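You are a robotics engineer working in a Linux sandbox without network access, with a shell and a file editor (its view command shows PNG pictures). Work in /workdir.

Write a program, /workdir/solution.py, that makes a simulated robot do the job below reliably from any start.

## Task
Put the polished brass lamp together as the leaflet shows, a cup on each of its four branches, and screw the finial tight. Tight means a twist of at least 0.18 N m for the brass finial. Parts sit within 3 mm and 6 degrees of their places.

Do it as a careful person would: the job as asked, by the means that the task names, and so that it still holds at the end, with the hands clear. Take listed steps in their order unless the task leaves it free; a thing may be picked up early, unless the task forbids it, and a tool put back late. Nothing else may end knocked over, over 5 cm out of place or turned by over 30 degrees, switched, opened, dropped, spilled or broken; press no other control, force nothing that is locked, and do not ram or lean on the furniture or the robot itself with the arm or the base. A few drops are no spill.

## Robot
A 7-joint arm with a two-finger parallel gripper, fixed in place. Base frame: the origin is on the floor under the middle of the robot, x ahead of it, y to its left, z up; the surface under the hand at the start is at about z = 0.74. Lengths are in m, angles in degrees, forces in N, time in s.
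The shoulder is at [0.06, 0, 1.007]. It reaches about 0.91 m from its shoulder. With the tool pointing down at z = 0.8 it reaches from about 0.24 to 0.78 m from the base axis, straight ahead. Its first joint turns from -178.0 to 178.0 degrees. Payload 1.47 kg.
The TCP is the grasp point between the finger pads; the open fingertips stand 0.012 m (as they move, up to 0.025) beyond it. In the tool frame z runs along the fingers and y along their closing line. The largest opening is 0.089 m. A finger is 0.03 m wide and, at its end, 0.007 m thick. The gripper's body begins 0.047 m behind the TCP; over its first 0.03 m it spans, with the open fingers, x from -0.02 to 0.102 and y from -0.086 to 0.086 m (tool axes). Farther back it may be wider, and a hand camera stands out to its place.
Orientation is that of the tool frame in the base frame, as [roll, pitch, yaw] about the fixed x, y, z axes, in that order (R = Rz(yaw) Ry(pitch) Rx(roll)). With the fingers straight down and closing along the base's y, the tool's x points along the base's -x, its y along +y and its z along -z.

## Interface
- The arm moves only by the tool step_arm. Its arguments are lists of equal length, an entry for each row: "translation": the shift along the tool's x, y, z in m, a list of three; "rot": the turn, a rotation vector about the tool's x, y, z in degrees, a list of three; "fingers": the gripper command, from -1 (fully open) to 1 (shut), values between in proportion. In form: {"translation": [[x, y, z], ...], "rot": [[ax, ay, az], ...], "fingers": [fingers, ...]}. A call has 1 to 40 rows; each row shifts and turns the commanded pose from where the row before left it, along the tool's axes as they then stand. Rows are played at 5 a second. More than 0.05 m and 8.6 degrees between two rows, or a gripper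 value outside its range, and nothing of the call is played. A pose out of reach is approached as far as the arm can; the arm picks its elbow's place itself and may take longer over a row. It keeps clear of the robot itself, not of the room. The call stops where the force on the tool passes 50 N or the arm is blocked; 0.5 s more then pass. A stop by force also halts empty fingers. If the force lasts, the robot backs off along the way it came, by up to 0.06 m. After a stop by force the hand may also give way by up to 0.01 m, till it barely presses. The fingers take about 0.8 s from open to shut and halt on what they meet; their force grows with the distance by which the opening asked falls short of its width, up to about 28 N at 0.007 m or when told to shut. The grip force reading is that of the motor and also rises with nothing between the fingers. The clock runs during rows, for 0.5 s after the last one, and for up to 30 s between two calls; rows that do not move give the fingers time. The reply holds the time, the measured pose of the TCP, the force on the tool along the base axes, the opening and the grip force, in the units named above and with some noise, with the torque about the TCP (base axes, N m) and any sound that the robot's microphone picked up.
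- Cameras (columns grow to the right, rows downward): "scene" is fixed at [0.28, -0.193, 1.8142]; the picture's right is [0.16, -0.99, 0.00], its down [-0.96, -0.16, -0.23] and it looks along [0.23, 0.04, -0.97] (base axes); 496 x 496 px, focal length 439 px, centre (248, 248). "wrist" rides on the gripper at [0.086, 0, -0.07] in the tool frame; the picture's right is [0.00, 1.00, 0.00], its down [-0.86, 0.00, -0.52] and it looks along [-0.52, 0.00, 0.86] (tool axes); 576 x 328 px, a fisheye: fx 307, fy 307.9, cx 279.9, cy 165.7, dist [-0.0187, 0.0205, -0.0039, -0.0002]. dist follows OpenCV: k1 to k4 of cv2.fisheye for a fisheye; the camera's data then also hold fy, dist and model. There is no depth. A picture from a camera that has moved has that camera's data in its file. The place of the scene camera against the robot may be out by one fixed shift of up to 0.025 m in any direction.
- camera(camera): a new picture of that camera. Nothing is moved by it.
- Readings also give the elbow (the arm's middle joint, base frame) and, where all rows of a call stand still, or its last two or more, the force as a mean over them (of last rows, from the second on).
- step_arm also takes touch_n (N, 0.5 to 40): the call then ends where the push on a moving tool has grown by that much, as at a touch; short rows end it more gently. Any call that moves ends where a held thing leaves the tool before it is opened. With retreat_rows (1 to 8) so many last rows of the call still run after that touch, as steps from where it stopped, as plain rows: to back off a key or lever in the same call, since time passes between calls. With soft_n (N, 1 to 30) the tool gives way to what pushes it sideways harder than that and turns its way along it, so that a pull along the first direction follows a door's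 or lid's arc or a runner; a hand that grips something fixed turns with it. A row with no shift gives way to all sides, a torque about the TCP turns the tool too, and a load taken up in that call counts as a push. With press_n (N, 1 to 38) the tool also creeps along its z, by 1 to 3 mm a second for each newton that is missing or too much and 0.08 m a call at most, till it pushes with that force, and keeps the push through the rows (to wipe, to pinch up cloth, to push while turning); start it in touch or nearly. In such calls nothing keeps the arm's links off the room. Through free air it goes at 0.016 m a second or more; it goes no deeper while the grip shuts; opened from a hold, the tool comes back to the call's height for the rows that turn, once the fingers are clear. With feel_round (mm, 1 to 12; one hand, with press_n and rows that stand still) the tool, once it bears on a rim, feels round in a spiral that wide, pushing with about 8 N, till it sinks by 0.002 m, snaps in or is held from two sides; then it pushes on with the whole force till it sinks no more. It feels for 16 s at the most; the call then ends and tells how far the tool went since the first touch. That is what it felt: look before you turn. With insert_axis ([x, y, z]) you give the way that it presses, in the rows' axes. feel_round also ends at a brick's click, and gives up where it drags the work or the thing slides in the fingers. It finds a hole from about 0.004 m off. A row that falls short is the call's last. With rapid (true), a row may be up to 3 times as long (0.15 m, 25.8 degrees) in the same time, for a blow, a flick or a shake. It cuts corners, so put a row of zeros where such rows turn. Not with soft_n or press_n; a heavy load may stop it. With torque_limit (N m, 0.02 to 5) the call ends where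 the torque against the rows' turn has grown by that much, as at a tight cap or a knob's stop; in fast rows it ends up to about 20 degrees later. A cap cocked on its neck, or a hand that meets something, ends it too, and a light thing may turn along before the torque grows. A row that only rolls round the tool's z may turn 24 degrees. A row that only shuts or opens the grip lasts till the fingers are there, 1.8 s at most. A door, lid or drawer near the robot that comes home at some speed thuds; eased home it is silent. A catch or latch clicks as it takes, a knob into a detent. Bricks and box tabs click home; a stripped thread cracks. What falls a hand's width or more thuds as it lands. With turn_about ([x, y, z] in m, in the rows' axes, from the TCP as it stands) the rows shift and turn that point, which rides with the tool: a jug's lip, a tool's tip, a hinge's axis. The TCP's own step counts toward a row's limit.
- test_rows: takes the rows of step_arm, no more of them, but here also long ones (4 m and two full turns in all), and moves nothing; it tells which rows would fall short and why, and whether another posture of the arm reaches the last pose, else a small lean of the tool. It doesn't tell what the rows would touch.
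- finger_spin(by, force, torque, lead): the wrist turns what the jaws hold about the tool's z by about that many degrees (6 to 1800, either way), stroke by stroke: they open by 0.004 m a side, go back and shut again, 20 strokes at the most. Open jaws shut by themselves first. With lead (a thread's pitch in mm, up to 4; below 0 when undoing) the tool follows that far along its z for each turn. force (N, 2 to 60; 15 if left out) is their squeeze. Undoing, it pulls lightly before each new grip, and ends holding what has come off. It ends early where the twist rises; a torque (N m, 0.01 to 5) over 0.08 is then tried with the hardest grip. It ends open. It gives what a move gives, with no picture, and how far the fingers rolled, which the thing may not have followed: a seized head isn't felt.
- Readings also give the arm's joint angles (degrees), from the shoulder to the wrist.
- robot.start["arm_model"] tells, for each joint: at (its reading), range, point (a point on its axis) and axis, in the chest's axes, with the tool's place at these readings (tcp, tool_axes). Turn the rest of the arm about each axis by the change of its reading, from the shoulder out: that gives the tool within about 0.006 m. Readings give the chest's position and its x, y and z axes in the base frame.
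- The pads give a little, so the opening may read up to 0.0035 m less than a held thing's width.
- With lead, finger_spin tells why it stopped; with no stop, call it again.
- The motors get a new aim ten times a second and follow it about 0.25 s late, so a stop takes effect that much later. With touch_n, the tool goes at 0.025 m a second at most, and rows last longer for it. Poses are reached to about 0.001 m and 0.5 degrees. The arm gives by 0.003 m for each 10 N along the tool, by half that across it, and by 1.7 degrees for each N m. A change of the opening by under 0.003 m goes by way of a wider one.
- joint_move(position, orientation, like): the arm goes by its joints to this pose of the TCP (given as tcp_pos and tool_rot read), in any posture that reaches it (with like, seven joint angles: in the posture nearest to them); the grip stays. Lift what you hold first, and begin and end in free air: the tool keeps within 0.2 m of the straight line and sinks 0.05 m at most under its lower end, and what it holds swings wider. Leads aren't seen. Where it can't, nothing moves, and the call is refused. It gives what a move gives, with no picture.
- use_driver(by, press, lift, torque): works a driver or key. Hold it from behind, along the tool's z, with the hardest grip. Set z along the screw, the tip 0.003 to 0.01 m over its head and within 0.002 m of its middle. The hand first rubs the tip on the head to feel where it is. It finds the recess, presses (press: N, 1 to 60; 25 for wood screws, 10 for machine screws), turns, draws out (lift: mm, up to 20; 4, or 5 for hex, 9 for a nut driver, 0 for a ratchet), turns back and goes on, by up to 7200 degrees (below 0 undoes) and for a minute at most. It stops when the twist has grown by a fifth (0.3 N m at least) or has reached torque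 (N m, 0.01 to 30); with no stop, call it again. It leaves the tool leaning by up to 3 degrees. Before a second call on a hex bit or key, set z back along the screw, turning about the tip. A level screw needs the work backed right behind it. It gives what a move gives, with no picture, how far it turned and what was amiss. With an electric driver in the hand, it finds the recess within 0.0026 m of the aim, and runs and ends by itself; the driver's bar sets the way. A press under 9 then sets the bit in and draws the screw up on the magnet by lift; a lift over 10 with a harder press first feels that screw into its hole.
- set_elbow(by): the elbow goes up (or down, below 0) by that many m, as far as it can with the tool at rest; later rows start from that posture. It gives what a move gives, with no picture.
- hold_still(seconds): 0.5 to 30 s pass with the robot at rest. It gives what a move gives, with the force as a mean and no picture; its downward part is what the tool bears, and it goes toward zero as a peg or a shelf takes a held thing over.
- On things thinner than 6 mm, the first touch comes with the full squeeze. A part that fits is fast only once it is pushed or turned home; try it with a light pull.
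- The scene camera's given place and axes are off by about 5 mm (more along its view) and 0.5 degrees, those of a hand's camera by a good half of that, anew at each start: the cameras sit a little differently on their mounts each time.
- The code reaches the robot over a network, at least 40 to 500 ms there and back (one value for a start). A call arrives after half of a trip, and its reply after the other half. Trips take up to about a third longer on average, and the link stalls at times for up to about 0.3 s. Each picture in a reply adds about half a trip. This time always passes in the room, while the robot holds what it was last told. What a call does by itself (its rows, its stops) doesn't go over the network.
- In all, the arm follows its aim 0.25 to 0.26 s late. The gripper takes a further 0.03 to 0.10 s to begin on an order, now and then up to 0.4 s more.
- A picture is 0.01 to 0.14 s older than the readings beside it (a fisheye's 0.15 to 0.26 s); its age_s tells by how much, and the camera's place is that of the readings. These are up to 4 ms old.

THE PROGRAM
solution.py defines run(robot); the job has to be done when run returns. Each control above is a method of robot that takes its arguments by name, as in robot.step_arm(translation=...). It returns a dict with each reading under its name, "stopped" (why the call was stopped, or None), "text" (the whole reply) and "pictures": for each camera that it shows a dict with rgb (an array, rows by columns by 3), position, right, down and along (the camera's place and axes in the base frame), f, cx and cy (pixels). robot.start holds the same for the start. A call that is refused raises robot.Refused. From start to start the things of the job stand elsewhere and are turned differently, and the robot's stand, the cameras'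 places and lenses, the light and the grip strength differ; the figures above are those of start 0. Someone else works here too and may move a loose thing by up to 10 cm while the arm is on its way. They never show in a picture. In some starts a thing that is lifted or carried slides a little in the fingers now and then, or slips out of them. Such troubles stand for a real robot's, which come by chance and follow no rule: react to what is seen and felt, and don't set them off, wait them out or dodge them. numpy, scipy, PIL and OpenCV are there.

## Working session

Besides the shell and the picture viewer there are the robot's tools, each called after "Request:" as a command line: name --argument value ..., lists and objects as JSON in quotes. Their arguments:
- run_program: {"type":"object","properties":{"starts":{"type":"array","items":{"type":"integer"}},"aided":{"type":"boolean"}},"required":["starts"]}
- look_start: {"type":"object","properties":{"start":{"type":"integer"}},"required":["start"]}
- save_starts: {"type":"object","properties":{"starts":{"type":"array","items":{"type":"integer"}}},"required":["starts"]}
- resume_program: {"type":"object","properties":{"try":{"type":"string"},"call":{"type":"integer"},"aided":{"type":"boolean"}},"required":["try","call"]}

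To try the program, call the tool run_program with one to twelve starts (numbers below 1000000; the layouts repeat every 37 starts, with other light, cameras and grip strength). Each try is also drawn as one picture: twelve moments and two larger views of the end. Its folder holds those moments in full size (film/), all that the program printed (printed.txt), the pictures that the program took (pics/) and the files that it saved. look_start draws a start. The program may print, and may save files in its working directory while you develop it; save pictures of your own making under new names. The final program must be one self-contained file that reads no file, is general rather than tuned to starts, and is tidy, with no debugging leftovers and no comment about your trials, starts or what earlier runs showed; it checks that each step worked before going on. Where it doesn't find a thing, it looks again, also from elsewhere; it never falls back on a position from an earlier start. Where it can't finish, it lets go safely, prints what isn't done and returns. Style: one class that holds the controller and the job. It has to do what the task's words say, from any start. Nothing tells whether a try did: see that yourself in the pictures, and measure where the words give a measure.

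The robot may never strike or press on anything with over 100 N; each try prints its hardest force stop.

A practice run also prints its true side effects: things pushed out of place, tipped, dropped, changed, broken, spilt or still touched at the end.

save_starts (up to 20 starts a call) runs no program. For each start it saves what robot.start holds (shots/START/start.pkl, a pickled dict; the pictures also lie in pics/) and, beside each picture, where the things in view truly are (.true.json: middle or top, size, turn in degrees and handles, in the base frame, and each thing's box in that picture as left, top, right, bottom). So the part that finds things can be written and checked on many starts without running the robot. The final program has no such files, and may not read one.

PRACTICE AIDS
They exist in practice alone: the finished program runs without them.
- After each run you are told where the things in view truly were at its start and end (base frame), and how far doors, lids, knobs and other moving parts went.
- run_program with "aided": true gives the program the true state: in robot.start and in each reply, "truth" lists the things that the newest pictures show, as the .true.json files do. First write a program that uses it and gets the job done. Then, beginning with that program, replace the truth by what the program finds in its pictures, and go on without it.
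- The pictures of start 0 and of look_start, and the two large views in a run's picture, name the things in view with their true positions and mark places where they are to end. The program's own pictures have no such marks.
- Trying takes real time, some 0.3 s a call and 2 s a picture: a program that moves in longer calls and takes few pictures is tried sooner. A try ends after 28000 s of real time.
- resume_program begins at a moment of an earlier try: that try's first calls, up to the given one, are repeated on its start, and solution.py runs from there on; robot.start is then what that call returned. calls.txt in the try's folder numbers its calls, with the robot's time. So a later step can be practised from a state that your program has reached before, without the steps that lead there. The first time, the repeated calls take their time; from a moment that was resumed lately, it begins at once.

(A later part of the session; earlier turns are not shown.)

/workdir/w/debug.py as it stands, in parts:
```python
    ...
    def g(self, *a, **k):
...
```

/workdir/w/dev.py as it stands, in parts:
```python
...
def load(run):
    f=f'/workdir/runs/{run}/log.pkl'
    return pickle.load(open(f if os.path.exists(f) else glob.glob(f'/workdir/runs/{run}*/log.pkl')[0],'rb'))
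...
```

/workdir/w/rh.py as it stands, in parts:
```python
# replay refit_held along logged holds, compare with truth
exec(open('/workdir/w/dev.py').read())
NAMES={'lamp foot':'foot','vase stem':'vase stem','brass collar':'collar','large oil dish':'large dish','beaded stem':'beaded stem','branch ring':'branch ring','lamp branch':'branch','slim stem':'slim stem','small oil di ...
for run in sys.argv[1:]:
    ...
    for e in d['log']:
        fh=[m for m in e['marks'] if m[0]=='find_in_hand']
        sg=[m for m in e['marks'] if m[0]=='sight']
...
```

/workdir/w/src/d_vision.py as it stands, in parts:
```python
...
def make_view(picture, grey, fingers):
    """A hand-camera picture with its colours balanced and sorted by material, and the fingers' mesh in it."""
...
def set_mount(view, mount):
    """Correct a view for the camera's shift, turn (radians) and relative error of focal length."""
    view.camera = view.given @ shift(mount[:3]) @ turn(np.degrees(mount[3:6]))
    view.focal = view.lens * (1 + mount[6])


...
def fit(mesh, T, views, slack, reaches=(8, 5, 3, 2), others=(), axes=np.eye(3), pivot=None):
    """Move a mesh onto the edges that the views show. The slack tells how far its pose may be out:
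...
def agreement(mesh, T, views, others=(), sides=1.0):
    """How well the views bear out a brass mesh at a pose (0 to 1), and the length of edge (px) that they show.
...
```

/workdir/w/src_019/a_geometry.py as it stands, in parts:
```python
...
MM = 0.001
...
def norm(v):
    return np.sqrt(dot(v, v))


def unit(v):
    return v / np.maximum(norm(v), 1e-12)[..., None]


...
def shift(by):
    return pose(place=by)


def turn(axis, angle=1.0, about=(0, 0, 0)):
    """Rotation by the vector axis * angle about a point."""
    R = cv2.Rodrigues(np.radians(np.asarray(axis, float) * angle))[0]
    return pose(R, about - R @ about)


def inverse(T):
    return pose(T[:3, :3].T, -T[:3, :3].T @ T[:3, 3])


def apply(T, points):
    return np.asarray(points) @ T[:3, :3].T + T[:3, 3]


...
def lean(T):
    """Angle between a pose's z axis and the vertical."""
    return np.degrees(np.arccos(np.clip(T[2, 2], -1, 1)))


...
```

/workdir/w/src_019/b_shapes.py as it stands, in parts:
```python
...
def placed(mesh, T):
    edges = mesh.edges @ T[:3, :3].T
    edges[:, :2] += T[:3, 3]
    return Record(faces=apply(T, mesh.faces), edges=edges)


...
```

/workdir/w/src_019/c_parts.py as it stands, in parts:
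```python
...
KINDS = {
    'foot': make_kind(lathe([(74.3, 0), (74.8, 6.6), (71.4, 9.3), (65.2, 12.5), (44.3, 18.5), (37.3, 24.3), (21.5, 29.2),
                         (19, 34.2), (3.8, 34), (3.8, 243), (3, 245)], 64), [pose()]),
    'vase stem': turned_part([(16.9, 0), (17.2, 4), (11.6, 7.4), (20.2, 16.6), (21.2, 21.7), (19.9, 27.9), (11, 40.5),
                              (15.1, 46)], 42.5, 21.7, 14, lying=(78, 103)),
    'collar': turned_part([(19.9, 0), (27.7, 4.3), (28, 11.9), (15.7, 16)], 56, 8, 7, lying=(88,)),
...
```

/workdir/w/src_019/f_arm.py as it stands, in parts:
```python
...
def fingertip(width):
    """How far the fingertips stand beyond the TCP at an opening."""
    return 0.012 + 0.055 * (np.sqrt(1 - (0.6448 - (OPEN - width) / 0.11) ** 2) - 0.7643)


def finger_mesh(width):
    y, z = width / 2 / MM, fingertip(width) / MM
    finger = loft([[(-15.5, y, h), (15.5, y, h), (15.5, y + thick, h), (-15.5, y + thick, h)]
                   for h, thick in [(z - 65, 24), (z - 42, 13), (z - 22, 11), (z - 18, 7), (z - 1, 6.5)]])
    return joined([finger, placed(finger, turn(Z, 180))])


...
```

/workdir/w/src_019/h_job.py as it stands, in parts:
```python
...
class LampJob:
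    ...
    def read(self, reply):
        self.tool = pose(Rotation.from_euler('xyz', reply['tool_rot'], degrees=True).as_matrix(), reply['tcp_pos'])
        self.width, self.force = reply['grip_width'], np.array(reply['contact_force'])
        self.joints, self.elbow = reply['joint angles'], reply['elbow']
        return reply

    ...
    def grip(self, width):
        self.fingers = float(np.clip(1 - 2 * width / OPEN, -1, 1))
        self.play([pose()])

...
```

```bash
cd /workdir; cat > w/rh0.py <<'EOF'
# collect branch holds (views + truth) for replays
exec(open('/workdir/w/dev.py').read())
out=[]
for run in sorted(os.listdir('runs')):
    if run<'017': continue
    d=load(run); cur=None
    for e in d['log']:
        fh=[m for m in e['marks'] if m[0]=='find_in_hand']; sg=[m for m in e['marks'] if m[0]=='sight']
        if sg: lastsight=(e,sg[-1][1])
        if not fh: cur=None; continue
        nm,T=fh[0][1][-1]; k=KINDS[nm]
        if nm!='branch' or not e['truth']: continue
        if cur is None:
            se,things=lastsight; P=min((t for n,t in things if n=='branch'),key=lambda t:norm(t[:3,3]-se['tool'][:3,3]))
            gi=min(range(6),key=lambda i:abs(k.grips[i].width-e['width']-0.002)); g=k.grips[gi]; it=inverse(se['tool']@shift(Z*4*MM))@P
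            c=apply(it,g.contact)
            opts=[np.array([s*MM,0,fingertip(g.width)-max(sh*g.depth,2.5*MM)]) for s in (0,8,-8,12,-12) for sh in ((1,0.75,0.55,0.4) if g.approach is None else (1,.85,.7))]
            o=min(opts,key=lambda o:norm((o-c)*[1,0,1])+0.002*(o[2]-opts[0][2])/0.00275*0.5); it=shift(o-c)@it
            R=it[:3,:3]; y=R@g.closing; y*=np.sign(y[1]); it=turn(np.degrees(np.cross(y,Y)),1,o)@it
            cur=dict(run=run,gi=gi,pose=it,snap=(o-c)*1e3,shots=[]); out.append(cur)
        ts=[t for t in e['truth'] if t['name']=='lamp branch' and norm(t['centre']-apply(T,k.middle))<0.03]
        t=min(ts,key=lambda t:norm(t['centre']-apply(T,k.middle))) if ts else None
        lamp=[(n,t_) for n,t_ in fh[0][1][:-1] if n and (n=='foot' or t_[2,3]>0.77 and norm((t_-fh[0][1][0][1])[:2,3])<0.12)]
        cur['shots'].append(dict(e={a:e[a] for a in ('pic','width','tool','n')},grey=d['grey'],mount=d['mount'],truth=t,lamp=lamp,old=T))
pickle.dump(out,open('w/holds.pkl','wb'))
k=KINDS['branch']
for h in out:
    f=lambda P,s:(s['e']['tool'][:3,:3].T@(apply(P,k.middle)-s['truth']['centre'])*1e3).round(1)
    print(h['run'][1:].replace('_start','/'),h['shots'][0]['e']['n'],'g',h['gi'],'snap',h['snap'].round(1)[[0,2]],'kin',*[f(s['e']['tool']@h['pose'],s) for s in h['shots'][:3] if s['truth']],'old',*[f(s['old'],s) for s in h['shots'][:3][-1:] if s['truth']])
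EOF
OMP_NUM_THREADS=1 python w/rh0.py | sed 's/  */ /g; s/\[ /[/g; s/ \]/]/g'
```

```text
17/19 66 g 5 snap [16.1 -18.2] kin [-5.3 35.5 -18.3] [-5.1 35.7 -18.5] [-4.2 35. -17.7] old [-0.8 -0.2 0.7]
17/19 72 g 5 snap [7.4 -26.1] kin [-12.6 35.1 -20.7] [-12.4 36. -20.6] [-13.4 35.6 -20.2] old [-0.5 -0.1 0.4]
17/29 61 g 5 snap [15.3 -19.1] kin [-6.5 35.3 -20.] [-5.5 35. -19.6] [-5.7 35.4 -18.9] old [-1.4 0.5 0.3]
17/29 67 g 5 snap [-17.1 -18.2] kin [1.8 -35.1 -20.4] [2.7 -35.7 -20.7] [1.9 -35.3 -21.4] old [2.5 1. 8.8]
17/29 116 g 2 snap [-3.3 -1.7] kin [3.5 -0. -12.1] [2.3 -0.1 -12.] [2.2 0.4 -11.4] old [-1.1 -0. -0.2]
17/29 142 g 2 snap [-0.5 -0.] kin [-0.4 0.3 -3.6] [-0.5 -0.1 -2.8] [-1. -0.5 -3.3] old [-0.5 0.6 -0.2]
17/29 169 g 3 snap [-21.1 12.3] kin old
17/31 65 g 5 snap [17.7 -15.7] kin [-3.2 35.4 -19.2] [-3. 34.7 -19.9] [-3.1 34.9 -19.7] old [-0.5 -1. 0.3]
17/31 88 g 5 snap [15.9 -16.6] kin [-4.4 -35.5 -18.7] [-3.5 -35.8 -19.7] [-3.8 -35.7 -19.7] old [-1.5 -1.1 -0.1]
17/31 120 g 5 snap [15.5 -13.7] kin [-3.4 -35.3 -18.4] [-2.8 -35.1 -19.8] [-3.1 -35.1 -18.7] old [-1.2 -0.6 0.7]
17/31 146 g 5 snap [17.8 -16.4] kin [-3.3 -35. -18.] [-3.3 -35.8 -19.3] [-3.2 -35.4 -19.] old [-1.3 -0.4 0.8]
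17/31 182 g 4 snap [-0.7 0.2] kin [-0.7 -0.2 0.6] [-0.3 0.4 0.] old
17/5 66 g 5 snap [16.3 -15.6] kin [-2.8 35.2 -21.1] [-3.7 35.2 -20.7] [-3.2 35. -22.5] old [0.3 -0.1 -1.3]
17/5 72 g 5 snap [-14.5 -16.6] kin [4. -35.7 -20.] [4.4 -35.6 -20.] [3.8 -35.1 -19.9] old [-0.5 1.1 -0.]
17/5 78 g 5 snap [-16.2 -15.7] kin [2.6 -35.5 -19.] [2.2 -35.1 -20.1] [2.7 -35. -20.4] old [-0.9 -0.1 -0.8]
17/5 84 g 5 snap [15.2 -15.9] kin [-2.3 -35.8 -17.5] [-2.6 -35.1 -19.2] [-1.9 -35.9 -19.4] old [0.2 0.2 -0.7]
18/10 80 g 2 snap [0.5 0.2] kin [-1.6 -0.3 0.5] [-0.1 -0.1 0.] old [-0. -0.7 -0.2]
18/10 84 g 2 snap [1. 0.2] kin [-0.2 0.5 1.4] [-0.8 -0. 1.5] old [-1.4 -0. -0.2]
18/10 88 g 1 snap [0.8 -0.2] kin [0.2 0.7 -0.2] [-0.3 0.5 -0.4] [-1.3 0.8 0.1] old [-0.6 -0.1 0.7]
18/10 94 g 1 snap [0.4 -0.1] kin [-2. -0.4 -0.5] [-1.2 0. -1.] [-1.4 -0.5 -1.2] old [0.4 -0.3 0.2]
18/10 100 g 5 snap [17.4 -12.9] kin [-1.3 35.7 -18.7] [-0.6 35.2 -18.6] old [0.1 -0.6 0.4]
18/10 104 g 5 snap [18.3 -11.5] kin [0. -35.6 -17.8] [0.4 -34.7 -19.4] [0.1 -36.1 -18.9] old [-0.8 -0.4 2.8]
18/10 130 g 5 snap [13.5 -17.7] kin [-6.3 -35.5 -19.8] [-6.4 -35.1 -19.8] [-6.1 -35.1 -20.8] old [0. 0.2 -1.2]
18/10 136 g 5 snap [-14.3 -18.7] kin [5. 35.1 -19.4] [4.9 35. -20.7] [4.9 35.5 -20.7] old [0.2 0.2 -1.5]
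18/10 142 g 5 snap [18.5 -12.] kin [-1. -35.4 -17.4] [-0.7 -35.4 -19.4] old [-0.5 -0.3 -0.7]
18/10 146 g 5 snap [17.9 -12.3] kin [-0.8 -34.9 -18.5] [-0.3 -35.4 -19.4] [-0.4 -35.1 -19.8] old [-0.5 -0.1 2.3]
18/10 172 g 5 snap [17. -13.] kin [-1.4 -36.5 -17.2] [0.5 -35.7 -18.9] old [0.5 -0.5 0.2]
18/10 176 g 5 snap [18.6 -13.3] kin [-1.1 -35.4 -19.1] [-0.4 -35.4 -19.4] [-0.7 -35.3 -19.1] old [-0.4 -0.1 0.8]
18/2 52 g 1 snap [-0.5 0.] kin [-0.3 -0.5 -2.2] [-0.5 -0.6 -1.2] [-1.4 -0.7 -1.5] old [-0.7 1. 0.1]
18/2 58 g 5 snap [-2. -25.6] kin [-18.8 -35.6 -19.7] [-19.1 -35.2 -19.3] [-18.8 -35. -19.7] old [0.1 0.7 -1.3]
18/2 64 g 5 snap [20.3 -6.7] kin [4.4 35.6 -16.3] [4.5 34.9 -17.3] old [0.3 0.4 -1.2]
18/2 68 g 5 snap [15.1 -17.2] kin [-6.4 35.3 -18.1] [-6.5 35.3 -19.1] [-6.6 35.6 -19.1] old [-2.3 0.9 4.2]
18/2 94 g 5 snap [14.6 -19.] kin [-5.5 -35.3 -19.7] [-5.8 -35.2 -19.7] [-6.2 -36. -19.8] old [-1.3 0.3 0.5]
18/2 100 g 5 snap [13.8 -16.9] kin [-5.4 35. -19.7] [-5.9 35.7 -20.] [-5.7 35.2 -19.4] old [-0.1 -0.2 0.3]
18/20 48 g 2 snap [-0.8 1.2] kin [-0.3 -0.8 -2.] [-0.3 0.2 -2.] old [0.5 0.5 -1.]
18/20 52 g 1 snap [-0.9 -1.1] kin [0.5 0.6 0.1] [0.2 0.4 -0.3] [0.3 -0.2 -0.6] old [0.5 -0.2 0.1]
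18/20 58 g 5 snap [13.5 -16.3] kin [-4.3 35.2 -19.7] [-5.2 35.7 -20.] [-4.8 35.4 -19.3] old [0.6 0.8 1.]
18/20 68 g 5 snap [13.4 -19.7] kin [-4.3 35. -20.7] [-4.8 36.2 -20.4] [-3.8 34.9 -19.4] old [1.2 0.9 -0.4]
18/20 74 g 5 snap [2.6 -24.9] kin [-14.4 -35.6 -21.6] [-14.5 -34.9 -21.] [-13.8 -34.9 -20.3] old [0.3 1. -0.6]
18/27 18 g 5 snap [15.2 -17.6] kin [-3.9 34.9 -20.2] [-5.1 35. -20.4] old [-0.8 0.2 -0.2]
18/27 90 g 1 snap [-1.3 1.9] kin [-0.4 -0.1 -1.5] [0. 0.6 -1.1] [-0.1 0.2 -1.4] old [-0.3 -0.7 0.]
18/27 97 g 2 snap [-0.2 -0.4] kin [0.8 0.5 0.7] [0.1 -0.5 1.1] old [-0.2 -0.3 0.1]
18/27 101 g 1 snap [0.2 0.2] kin [0.5 0.3 0.6] [1. 0.9 0.3] [0.5 0.4 0.5] old [0.2 0.2 0.5]
18/27 107 g 2 snap [-0.6 -0.4] kin [1. -0.5 -1.1] [0.6 0.7 -1.5] old [0.4 0.7 0.1]
18/27 111 g 4 snap [-2.1 -6.1] kin [-3. 3.1 -6.3] [-3.3 3.2 -7.4] [-3. 2.9 -5.9] old [-0.7 -0.3 3.1]
18/27 117 g 5 snap [13.6 -16.7] kin [-5.7 -35.8 -19.6] [-5.5 -34.8 -20.2] [-5.2 -35.3 -20.] old [-0.3 0. 1.1]
18/3 70 g 2 snap [-0.4 -0.3] kin [-2.1 0.2 -0.9] [-1.9 0.4 -2.5] old [-0.9 0.3 -1.]
18/3 74 g 1 snap [-0.5 -0.5] kin [0.6 0.7 -1.] [1.5 -0.5 -1.5] [1.5 -0.4 -1.2] old [-0.5 -0. 0.9]
18/3 80 g 5 snap [14.1 -18.] kin [-5.6 -35.7 -19.3] [-5.8 -35.7 -19.4] [-6.4 -35.4 -20.] old [-1.6 -0.1 0.9]
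18/3 86 g 5 snap [13. -17.7] kin [-6.5 -35.4 -19.7] [-5.6 -36.3 -20.9] [-5.5 -35.3 -20.4] old [0. 0.5 -0.5]
18/3 92 g 5 snap [13.7 -17.4] kin [-5.6 -34.8 -19.3] [-5.6 -35.2 -19.9] [-5.9 -35.5 -20.3] old [-0.5 0.6 -0.2]
18/31 48 g 5 snap [14.7 -13.7] kin [-5.3 34.7 -21.] [-5.1 35.5 -21.6] [-5.6 35.7 -20.9] old [-1.3 -0.1 1.2]
18/31 54 g 5 snap [7.4 -22.9] kin [-12. -35.8 -21.6] [-12.4 -35.5 -22.9] [-12.8 -35.8 -21.2] old [-0.8 -0.7 1.5]
18/31 60 g 5 snap [14.1 -17.1] kin [-5.1 34.7 -19.8] [-5.8 35.2 -20.3] [-5.9 35.7 -19.4] old [-1.8 0.3 2.3]
18/31 66 g 5 snap [14.9 -18.2] kin [-5.5 -35.5 -20.7] [-6.2 -36.3 -20.8] [-6.1 -35.9 -20.5] old [-0.5 0.5 0.5]
18/31 72 g 5 snap [13.3 -18.7] kin [-4.7 34.9 -20.5] [-5.8 35.8 -21.4] [-5.9 35. -21.3] old [0.2 -0.1 -0.7]
19/1 67 g 2 snap [0.4 0.8] kin [-1.9 0.2 -3.7] [-1.4 -0.5 -4.9] old [0.4 -0.3 -0.6]
19/1 71 g 1 snap [0.8 0.6] kin [0.3 -0.6 0.3] [0.7 -0.2 -0.9] [-0. -0.4 -1.1] old [0.3 0.5 0.2]
19/1 84 g 5 snap [8.6 -22.] kin [-9.1 35.6 -19.2] [-9.7 35.1 -21.3] [-9.7 35.9 -20.4] old [-0.8 1.4 1.]
19/1 93 g 5 snap [2.2 -25.1] kin [-15.1 -36.2 -20.4] [-15. -36. -20.8] [-15.9 -35.2 -20.7] old [-2.2 0.3 0.1]
19/1 102 g 5 snap [14. -18.5] kin [-6.4 34.7 -20.4] [-6. 35.5 -20.5] [-5.6 35.4 -19.5] old [0.2 0.5 0.7]
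19/10 71 g 2 snap [0.6 1.5] kin [-0.9 0.4 -0.4] [-0.8 0.1 -1.6] old [-0.2 -0.5 -1.2]
19/10 75 g 2 snap [1.4 -0.2] kin [-0.6 -0.5 0.7] [-0. 0.5 -0.3] old [-0.6 0.5 -0.6]
19/10 79 g 1 snap [1.4 -0.2] kin [0.1 0.5 0.3] [0.4 1.1 -0.7] [0.4 0.1 -0.9] old [0.2 -0.1 -0.8]
19/10 88 g 1 snap [0. -0.6] kin [-0.3 -0.8 0.7] [-0.4 0.6 0.] [-0.6 0.3 0.2] old [0.5 0.2 -0.6]
19/10 97 g 5 snap [-13.9 -17.5] kin [5.6 35.9 -19.8] [5.4 35.2 -20.3] [5.5 34.9 -20.] old [-1.7 -0.1 0.8]
19/10 106 g 5 snap [18.9 -13.1] kin [-0.4 -34.8 -18.4] [-0.2 -35.5 -18.6] old [0.6 -0.2 -0.5]
19/10 110 g 5 snap [13.4 -18.] kin [-4.1 -35.2 -20.] [-4. -34.9 -18.6] [-4. -35.4 -18.7] old [0.7 1.1 -1.3]
19/13 24 g 5 snap [14.1 -15.9] kin [-5.4 35. -21.5] [-4.6 35.1 -20.8] old [-1.3 0.8 1.5]
19/13 58 g 5 snap [15. -16.4] kin [-5.2 35.1 -20.1] [-4.4 35.4 -20.5] [-5.7 35. -19.9] old [-1.4 0.8 2.]
19/13 67 g 5 snap [12.2 -19.6] kin [-8.1 -34.8 -20.] [-8.2 -35.3 -20.3] [-8.2 -34.9 -19.8] old [-0.1 0.4 0.4]
19/13 76 g 5 snap [15.3 -18.] kin [-5.5 35.1 -18.9] [-5.5 35.8 -20.3] [-6.1 35.1 -19.4] old [-1.8 0.5 1.]
19/13 85 g 5 snap [-15.2 -15.] kin [3.5 35.3 -16.5] [3.1 35.5 -17.] [3.8 35.5 -17.2] old [2.7 0. 3.2]
19/13 111 g 5 snap [-14.9 -18.2] kin [4.3 35.6 -19.9] [4.6 35.7 -20.9] [3.6 35.3 -20.] old [-1.1 0.3 -1.1]
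19/2 58 g 1 snap [0.3 -1.1] kin [0.6 0.1 -0.4] [1.5 0.3 -0.3] [1.3 -0.6 -0.9] old [-0.3 1.3 -0.1]
19/2 67 g 5 snap [-3.1 -28.1] kin [-17.8 -35.1 -20.1] [-18. -35.9 -20.3] [-18.6 -35.3 -20.] old [-0.4 1.1 0.1]
19/2 76 g 5 snap [13. -17.2] kin [-6.9 35.6 -20.3] [-7.2 36.1 -19.8] [-7.1 35.8 -20.1] old [-2.1 1.5 2.3]
19/2 85 g 5 snap [21.3 -8.3] kin [3.7 35.8 -16.9] [3.6 35.7 -16.4] old [0.1 0.1 -0.1]
19/2 89 g 5 snap [12.8 -17.3] kin [-7.6 35.4 -19.1] [-7.5 35.8 -19.2] [-7.7 35.3 -19.] old [-0.7 0.4 1.1]
19/3 102 g 2 snap [-0.2 -1.1] kin [-1.5 0.3 0.3] [-2.4 0.5 -3.9] old [-2.6 0.6 2.6]
19/3 106 g 1 snap [-1.1 -0.1] kin [-0.2 -0.1 -2.1] [-0.4 0.4 -2.5] [0.8 0.4 -1.7] old [0.2 0.6 0.3]
19/3 115 g 5 snap [13.7 -17.8] kin [-5.7 35.5 -20.] [-5.2 35.8 -19.6] [-5.1 35.3 -19.4] old [0.1 0.5 0.6]
19/3 124 g 5 snap [13.4 -18.3] kin [-5.8 -34.9 -21.6] [-5.6 -35.5 -20.4] [-5.7 -35.5 -20.7] old [-1.3 -0.3 2.2]
19/3 133 g 5 snap [13.4 -19.5] kin [-7.3 -34.9 -20.2] [-7.9 -35.7 -20.9] [-8. -35.5 -21.5] old [-0.4 0.4 -0.4]
19/33 69 g 5 snap [13.8 -16.3] kin [-4.8 35.3 -20.5] [-5.2 35.5 -20.3] [-5.3 34.9 -20.9] old [-0.2 -0.2 0.]
19/33 78 g 5 snap [8. -22.1] kin [-10.2 35.7 -21.3] [-11.1 35.5 -20.8] [-10.5 35.4 -20.7] old [-0.3 -0.2 -0.6]
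19/33 87 g 5 snap [14.2 -18.1] kin [-3.7 34.7 -20.4] [-4.7 35. -21.1] [-4.2 35.7 -20.] old [-0.6 0.2 1.7]
19/33 116 g 5 snap [13. -19.] kin [-5.7 35.5 -21.4] [-5.7 34.9 -21.1] old [0.3 -0.2 -0.8]
19/33 120 g 1 snap [0.1 0.7] kin [1.5 -0.4 -0.7] [3.9 1.1 -2.2] [2.7 1.3 -2.2] old [0.2 0.5 0.4]
19/33 129 g 5 snap [14.4 -17.] kin [-5.1 35. -20.2] [-5.2 36.2 -20.5] [-5. 35.8 -20.] old [-0.2 0.9 -0.2]
```

```bash
cd /workdir; sed -i 's/min(range(6),/min(range(5),/' w/rh0.py; OMP_NUM_THREADS=1 python w/rh0.py | grep "g 0" | sed 's/  */ /g; s/\[ /[/g; s/ \]/]/g; s/ g 0 snap//' | tail -48
```

```text
17/5 84 [0.9 1.5] kin [2.7 -0.4 1.4] [2.5 0.3 -0.3] [3.2 -0.5 -0.4] old [0.2 0.2 -0.7]
18/10 100 [-0.9 -0.5] kin [-0. -0.2 -1.1] [0.7 -0.7 -1.1] old [0.1 -0.6 0.4]
18/10 104 [0.2 1.2] kin [0.8 -0.2 -0.3] [1.2 0.7 -1.9] [0.9 -0.6 -1.4] old [-0.8 -0.4 2.8]
18/10 130 [-0.4 0.1] kin [-0.9 -0.3 -0.7] [-1. 0.1 -0.7] [-0.8 0.2 -1.8] old [0. 0.2 -1.2]
18/10 136 [-0.3 -1.] kin [-0.3 -0.2 -0.3] [-0.4 -0.3 -1.7] [-0.4 0.3 -1.6] old [0.2 0.2 -1.5]
18/10 142 [0.3 0.8] kin [-0.4 -0.1 0.1] [-0.1 -0.1 -1.9] old [-0.5 -0.3 -0.7]
18/10 146 [-0.1 0.6] kin [-0. 0.4 -1.] [0.5 -0. -1.9] [0.4 0.2 -2.2] old [-0.5 -0.1 2.3]
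18/10 172 [-1.1 -0.3] kin [-0.6 -1. 0.3] [1.3 -0.3 -1.4] old [0.5 -0.5 0.2]
18/10 176 [0.4 -0.7] kin [-0.5 -0.1 -1.7] [0.2 -0.1 -1.9] [-0.2 -0. -1.6] old [-0.4 -0.1 0.8]
18/2 58 [-0.2 2.3] kin [-0.4 -0.2 -1.9] [-0.7 0.2 -1.4] [-0.4 0.4 -1.8] old [0.1 0.7 -1.3]
18/2 64 [-1.1 1.5] kin [0.8 0.2 -0.1] [0.9 -0.5 -1.1] old [0.3 0.4 -1.2]
18/2 68 [1.2 0.4] kin [-1.1 0. 1.] [-1.1 -0. 0.] [-1.2 0.3 -0.] old [-2.3 0.9 4.2]
18/2 94 [0.5 -1.5] kin [-0.4 0. -0.7] [-0.6 0.2 -0.7] [-1. -0.7 -0.8] old [-1.3 0.3 0.5]
18/2 100 [-0.2 0.6] kin [-0.1 -0.4 -0.7] [-0.6 0.4 -0.9] [-0.4 -0.2 -0.4] old [-0.1 -0.2 0.3]
18/20 58 [-0.5 1.2] kin [1. -0.2 -0.7] [0.1 0.3 -0.9] [0.6 0.1 -0.3] old [0.6 0.8 1.]
18/20 68 [-0.6 0.7] kin [1. -0.3 1.2] [0.6 0.9 1.4] [1.5 -0.4 2.4] old [1.2 0.9 -0.4]
18/20 74 [-0.8 0.] kin [0.9 -0.2 -2.] [0.8 0.5 -1.3] [1.5 0.5 -0.7] old [0.3 1. -0.6]
18/27 18 [1.1 -0.] kin [1.3 -0.5 -1.1] [0.1 -0.3 -1.4] old [-0.8 0.2 -0.2]
18/27 117 [-0.4 0.8] kin [-0.4 -0.5 -0.6] [-0.2 0.5 -1.1] [0.1 0. -1.] old [-0.3 0. 1.1]
18/3 80 [0.1 -0.5] kin [-0.4 -0.5 -0.2] [-0.5 -0.4 -0.4] [-1.2 -0.1 -1.] old [-1.6 -0.1 0.9]
18/3 86 [-1. -0.] kin [-1.1 0. -0.6] [-0.2 -0.9 -1.9] [-0.1 0.1 -1.3] old [0. 0.5 -0.5]
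18/3 92 [-0.3 0.3] kin [-0.3 0.5 -0.2] [-0.4 0. -0.8] [-0.6 -0.2 -1.3] old [-0.5 0.6 -0.2]
18/31 48 [0.7 3.9] kin [0.2 -0.8 -1.9] [0.4 0. -2.6] [-0.1 0.2 -1.8] old [-1.3 -0.1 1.2]
18/31 54 [-0.1 -0.2] kin [0. -0.2 -1.8] [-0.3 0.1 -3.1] [-0.7 -0.2 -1.4] old [-0.8 -0.7 1.5]
18/31 60 [0.1 0.5] kin [0.1 -0.6 -0.7] [-0.6 -0.1 -1.3] [-0.6 0.4 -0.3] old [-1.8 0.3 2.3]
18/31 66 [1. -0.4] kin [0.3 0. -1.6] [-0.4 -0.8 -1.7] [-0.4 -0.4 -1.4] old [-0.5 0.5 0.5]
18/31 72 [-0.8 -1.2] kin [0.5 -0.4 -1.5] [-0.7 0.5 -2.4] [-0.7 -0.2 -2.3] old [0.2 -0.1 -0.7]
19/1 84 [-0.5 -0.3] kin [1. 0.3 0.6] [0.4 -0.2 -1.5] [0.3 0.6 -0.6] old [-0.8 1.4 1.]
19/1 93 [-1.3 -0.2] kin [0.3 -0.8 -0.8] [0.4 -0.6 -1.2] [-0.6 0.2 -1.1] old [-2.2 0.3 0.1]
19/1 102 [0.1 -0.8] kin [-1. -0.6 -1.4] [-0.6 0.2 -1.4] [-0.2 0.1 -0.4] old [0.2 0.5 0.7]
19/10 97 [0.1 0.] kin [0.4 0.6 -0.8] [0.3 -0. -1.2] [0.4 -0.4 -0.9] old [-1.7 -0.1 0.8]
19/10 106 [0.8 -0.4] kin [0.2 0.5 -1.] [0.5 -0.2 -1.1] old [0.6 -0.2 -0.5]
19/10 110 [-0.5 -0.2] kin [1.3 0.1 -0.9] [1.4 0.5 0.4] [1.5 -0.1 0.4] old [0.7 1.1 -1.3]
19/13 24 [0.1 1.7] kin [-0.1 -0.3 -2.5] [0.8 -0.2 -1.7] old [-1.3 0.8 1.5]
19/13 67 [0.6 0.2] kin [-0.2 0.5 -0.5] [-0.3 0. -0.8] [-0.3 0.4 -0.2] old [-0.1 0.4 0.4]
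19/13 76 [1.4 -0.3] kin [-0.2 -0.2 0.2] [-0.2 0.5 -1.2] [-0.8 -0.1 -0.3] old [-1.8 0.5 1.]
19/13 85 [0.4 0.9] kin [-0. -0. 2.1] [-0.4 0.2 1.5] [0.3 0.2 1.3] old [2.7 0. 3.2]
19/13 111 [-0.9 -0.5] kin [-0.9 0.3 -0.8] [-0.6 0.4 -1.8] [-1.6 0.1 -1.] old [-1.1 0.3 -1.1]
19/2 76 [-1. 0.4] kin [-1.4 0.2 -1.3] [-1.7 0.7 -0.7] [-1.6 0.4 -1.1] old [-2.1 1.5 2.3]
19/2 85 [-0.1 -0.2] kin [0.2 0.3 -0.7] [0.1 0.2 -0.2] old [0.1 0.1 -0.1]
19/2 89 [-1.3 0.2] kin [-2.3 0.1 -0.] [-2.3 0.5 -0.1] [-2.4 -0.1 -0.] old [-0.7 0.4 1.1]
19/3 115 [-0.3 -0.2] kin [-0.4 0.3 -0.9] [0. 0.5 -0.5] [0.2 0.1 -0.4] old [0.1 0.5 0.6]
19/3 124 [-0.4 -0.5] kin [-0.4 0.4 -2.5] [-0.2 -0.3 -1.4] [-0.3 -0.2 -1.6] old [-1.3 -0.3 2.2]
19/3 133 [1.2 -0.2] kin [0.1 0.6 -0.8] [-0.4 -0.2 -1.4] [-0.6 0. -2.] old [-0.4 0.4 -0.4]
19/33 69 [-0.1 1.3] kin [0.6 -0.1 -1.4] [0.2 0.1 -1.3] [0.1 -0.5 -1.9] old [-0.2 -0.2 0.]
19/33 78 [-0.9 -0.3] kin [0.2 0.3 -1.5] [-0.7 0.1 -1.] [-0.1 -0. -0.9] old [-0.3 -0.2 -0.6]
19/33 116 [0.8 0.3] kin [1.6 0.1 -2.] [1.5 -0.5 -1.7] old [0.3 -0.2 -0.8]
19/33 129 [0.4 0.7] kin [0.3 -0.3 -1.2] [0.1 0.9 -1.4] [0.3 0.5 -1.] old [-0.2 0.9 -0.2]
```

```bash
cd /workdir; cat > w/rh.py <<'EOF'
exec(open('/workdir/w/dev.py').read())
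H=pickle.load(open('w/holds.pkl','rb')); k=KINDS['branch']
def variant(tight,slide,margin):
  def f(hold, tool, view, others):
    mesh, T, contact = hold.kind.mesh, tool @ hold.pose, hold.grip.contact
    down = unit(tool[2, 1] * tool[:3, 1] - Z); axes=np.transpose([np.cross(tool[:3,1],down),tool[:3,1],down])
    def refit(guess, slack, reaches):
        guess = fit(mesh, guess, [view], slack, reaches, others, axes, contact)
        return guess, agreement(mesh, guess, [view], others, 0.15)[0]
    best = refit(T, tight, (4, 3, 2)); bar = max(best[1] + margin, 0.3)
    for by in (2.5,5,7.5):
        g,q=refit(shift(down*by*MM)@T,slide,(5,3,2))
        if q>bar: best,bar=(g,q),q
    return best
  return f
V={'a':variant((0.2,0.4,0.2,0.5,0.15,0.5),(0.2,0.4,1,0.5,0.15,0.5),0.05),
   'b':variant((0.04,0.2,0.3,0.3,0.05,0.3),(0.04,0.2,1,0.3,0.05,0.3),0.05),
   'c':variant((0.02,0.05,0.1,0.1,0.02,0.1),(0.02,0.05,1,0.1,0.02,0.1),0.05),
   'd':variant((0.04,0.2,1,0.3,0.05,0.3),(0.04,0.2,1,0.3,0.05,0.3),0.05)}
for name in sys.argv[1:]:
    res={0:[],1:[],2:[]}; qs=[]
    for h in H:
        if h['gi']>2 or norm(h['snap'][[0,2]])>2.5: continue
        hold=Record(kind=k,grip=k.grips[h['gi']],pose=h['pose'])
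        for s in h['shots'][:3]:
            e=s['e']; v=make_view(e['pic'],s['grey'],placed(finger_mesh(e['width']),e['tool'])); set_mount(v,s['mount'])
            if name in V: P,q=V[name](hold,e['tool'],v,[apply(t,KINDS[n].mesh.faces) for n,t in s['lamp']]); qs.append(q)
            else: P=e['tool']@hold.pose if name=='kin' else s['old']
            hold.pose=inverse(e['tool'])@P
        if s['truth']: res[h['gi']].append(np.r_[e['tool'][:3,:3].T@(apply(P,k.middle)-s['truth']['centre'])*1e3,lean(P)-s['truth']['tilt']])
    for g,r in res.items(): r=np.array(r); print(name,g,len(r),'mean',r.mean(0).round(2),'sd',r.std(0).round(2),'max',abs(r).max(0).round(1))
    if qs: print('   q',np.percentile(qs,[0,3,10,50]).round(2))
EOF
export OMP_NUM_THREADS=1; (python w/rh.py kin old a b > /tmp/a.txt &  python w/rh.py c d > /tmp/b.txt; wait); cat /tmp/a.txt /tmp/b.txt
```

```text
kin 0 51 mean [ 0.01 -0.05 -0.85  0.08] sd [1.01 0.32 0.91 0.61] max [3.2 0.7 2.4 2.3]
kin 1 13 mean [ 0.21  0.07 -0.9   0.68] sd [1.17 0.57 0.75 0.68] max [2.7 1.3 2.2 2. ]
kin 2 11 mean [-0.74  0.08 -1.57 -0.13] sd [0.86 0.43 1.95 0.88] max [2.4 0.7 4.9 1.7]
old 0 51 mean [-0.43  0.25  0.39 -0.45] sd [0.92 0.54 1.22 1.86] max [ 2.7  1.5  4.2 10.6]
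old 1 13 mean [-0.    0.23  0.15 -0.1 ] sd [0.4  0.53 0.45 0.59] max [0.7 1.3 0.9 1.1]
old 2 11 mean [-0.47  0.13 -0.2   0.54] sd [0.85 0.47 0.99 0.68] max [2.6 0.7 2.6 2.3]
a 0 51 mean [-0.31  0.24  0.62  0.05] sd [0.9  0.52 1.12 0.66] max [2.8 1.6 3.6 2.2]
a 1 13 mean [ 0.36  0.26 -0.17  0.13] sd [0.95 0.71 0.69 0.67] max [2.8 1.8 1.8 1.8]
a 2 11 mean [-0.47  0.17 -0.71 -0.13] sd [0.75 0.52 1.25 0.79] max [1.8 0.8 4.2 1.5]
   q [0.13 0.19 0.29 0.45]
b 0 51 mean [-0.09  0.18  0.34  0.05] sd [1.01 0.48 1.38 0.65] max [3.2 1.4 4.9 2.3]
b 1 13 mean [ 1.26  0.17 -0.97  0.35] sd [1.08 0.71 0.88 0.57] max [3.8 1.8 3.  1.3]
b 2 11 mean [-0.53  0.17 -0.69 -0.14] sd [0.68 0.48 1.18 0.89] max [1.9 0.8 4.1 1.7]
   q [0.12 0.16 0.22 0.41]
c 0 51 mean [-0.07  0.03  0.61  0.08] sd [1.02 0.36 1.54 0.62] max [3.2 0.9 5.  2.3]
c 1 13 mean [ 0.47  0.02 -0.74  0.67] sd [1.07 0.54 0.8  0.61] max [2.8 1.3 2.4 1.8]
c 2 11 mean [-0.75  0.06 -1.15 -0.13] sd [0.74 0.45 1.84 0.88] max [2.3 0.7 4.9 1.7]
   q [0.06 0.1  0.14 0.34]
d 0 51 mean [-0.08  0.19  0.12  0.05] sd [1.03 0.48 1.36 0.64] max [3.3 1.4 5.  2.3]
d 1 13 mean [ 1.51  0.19 -1.09  0.35] sd [1.18 0.72 0.86 0.58] max [4.7 2.  3.1 1.3]
d 2 11 mean [-0.54  0.16 -0.7  -0.11] sd [0.68 0.49 1.11 0.88] max [2.  0.7 3.9 1.7]
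   q [0.12 0.19 0.26 0.41]
```

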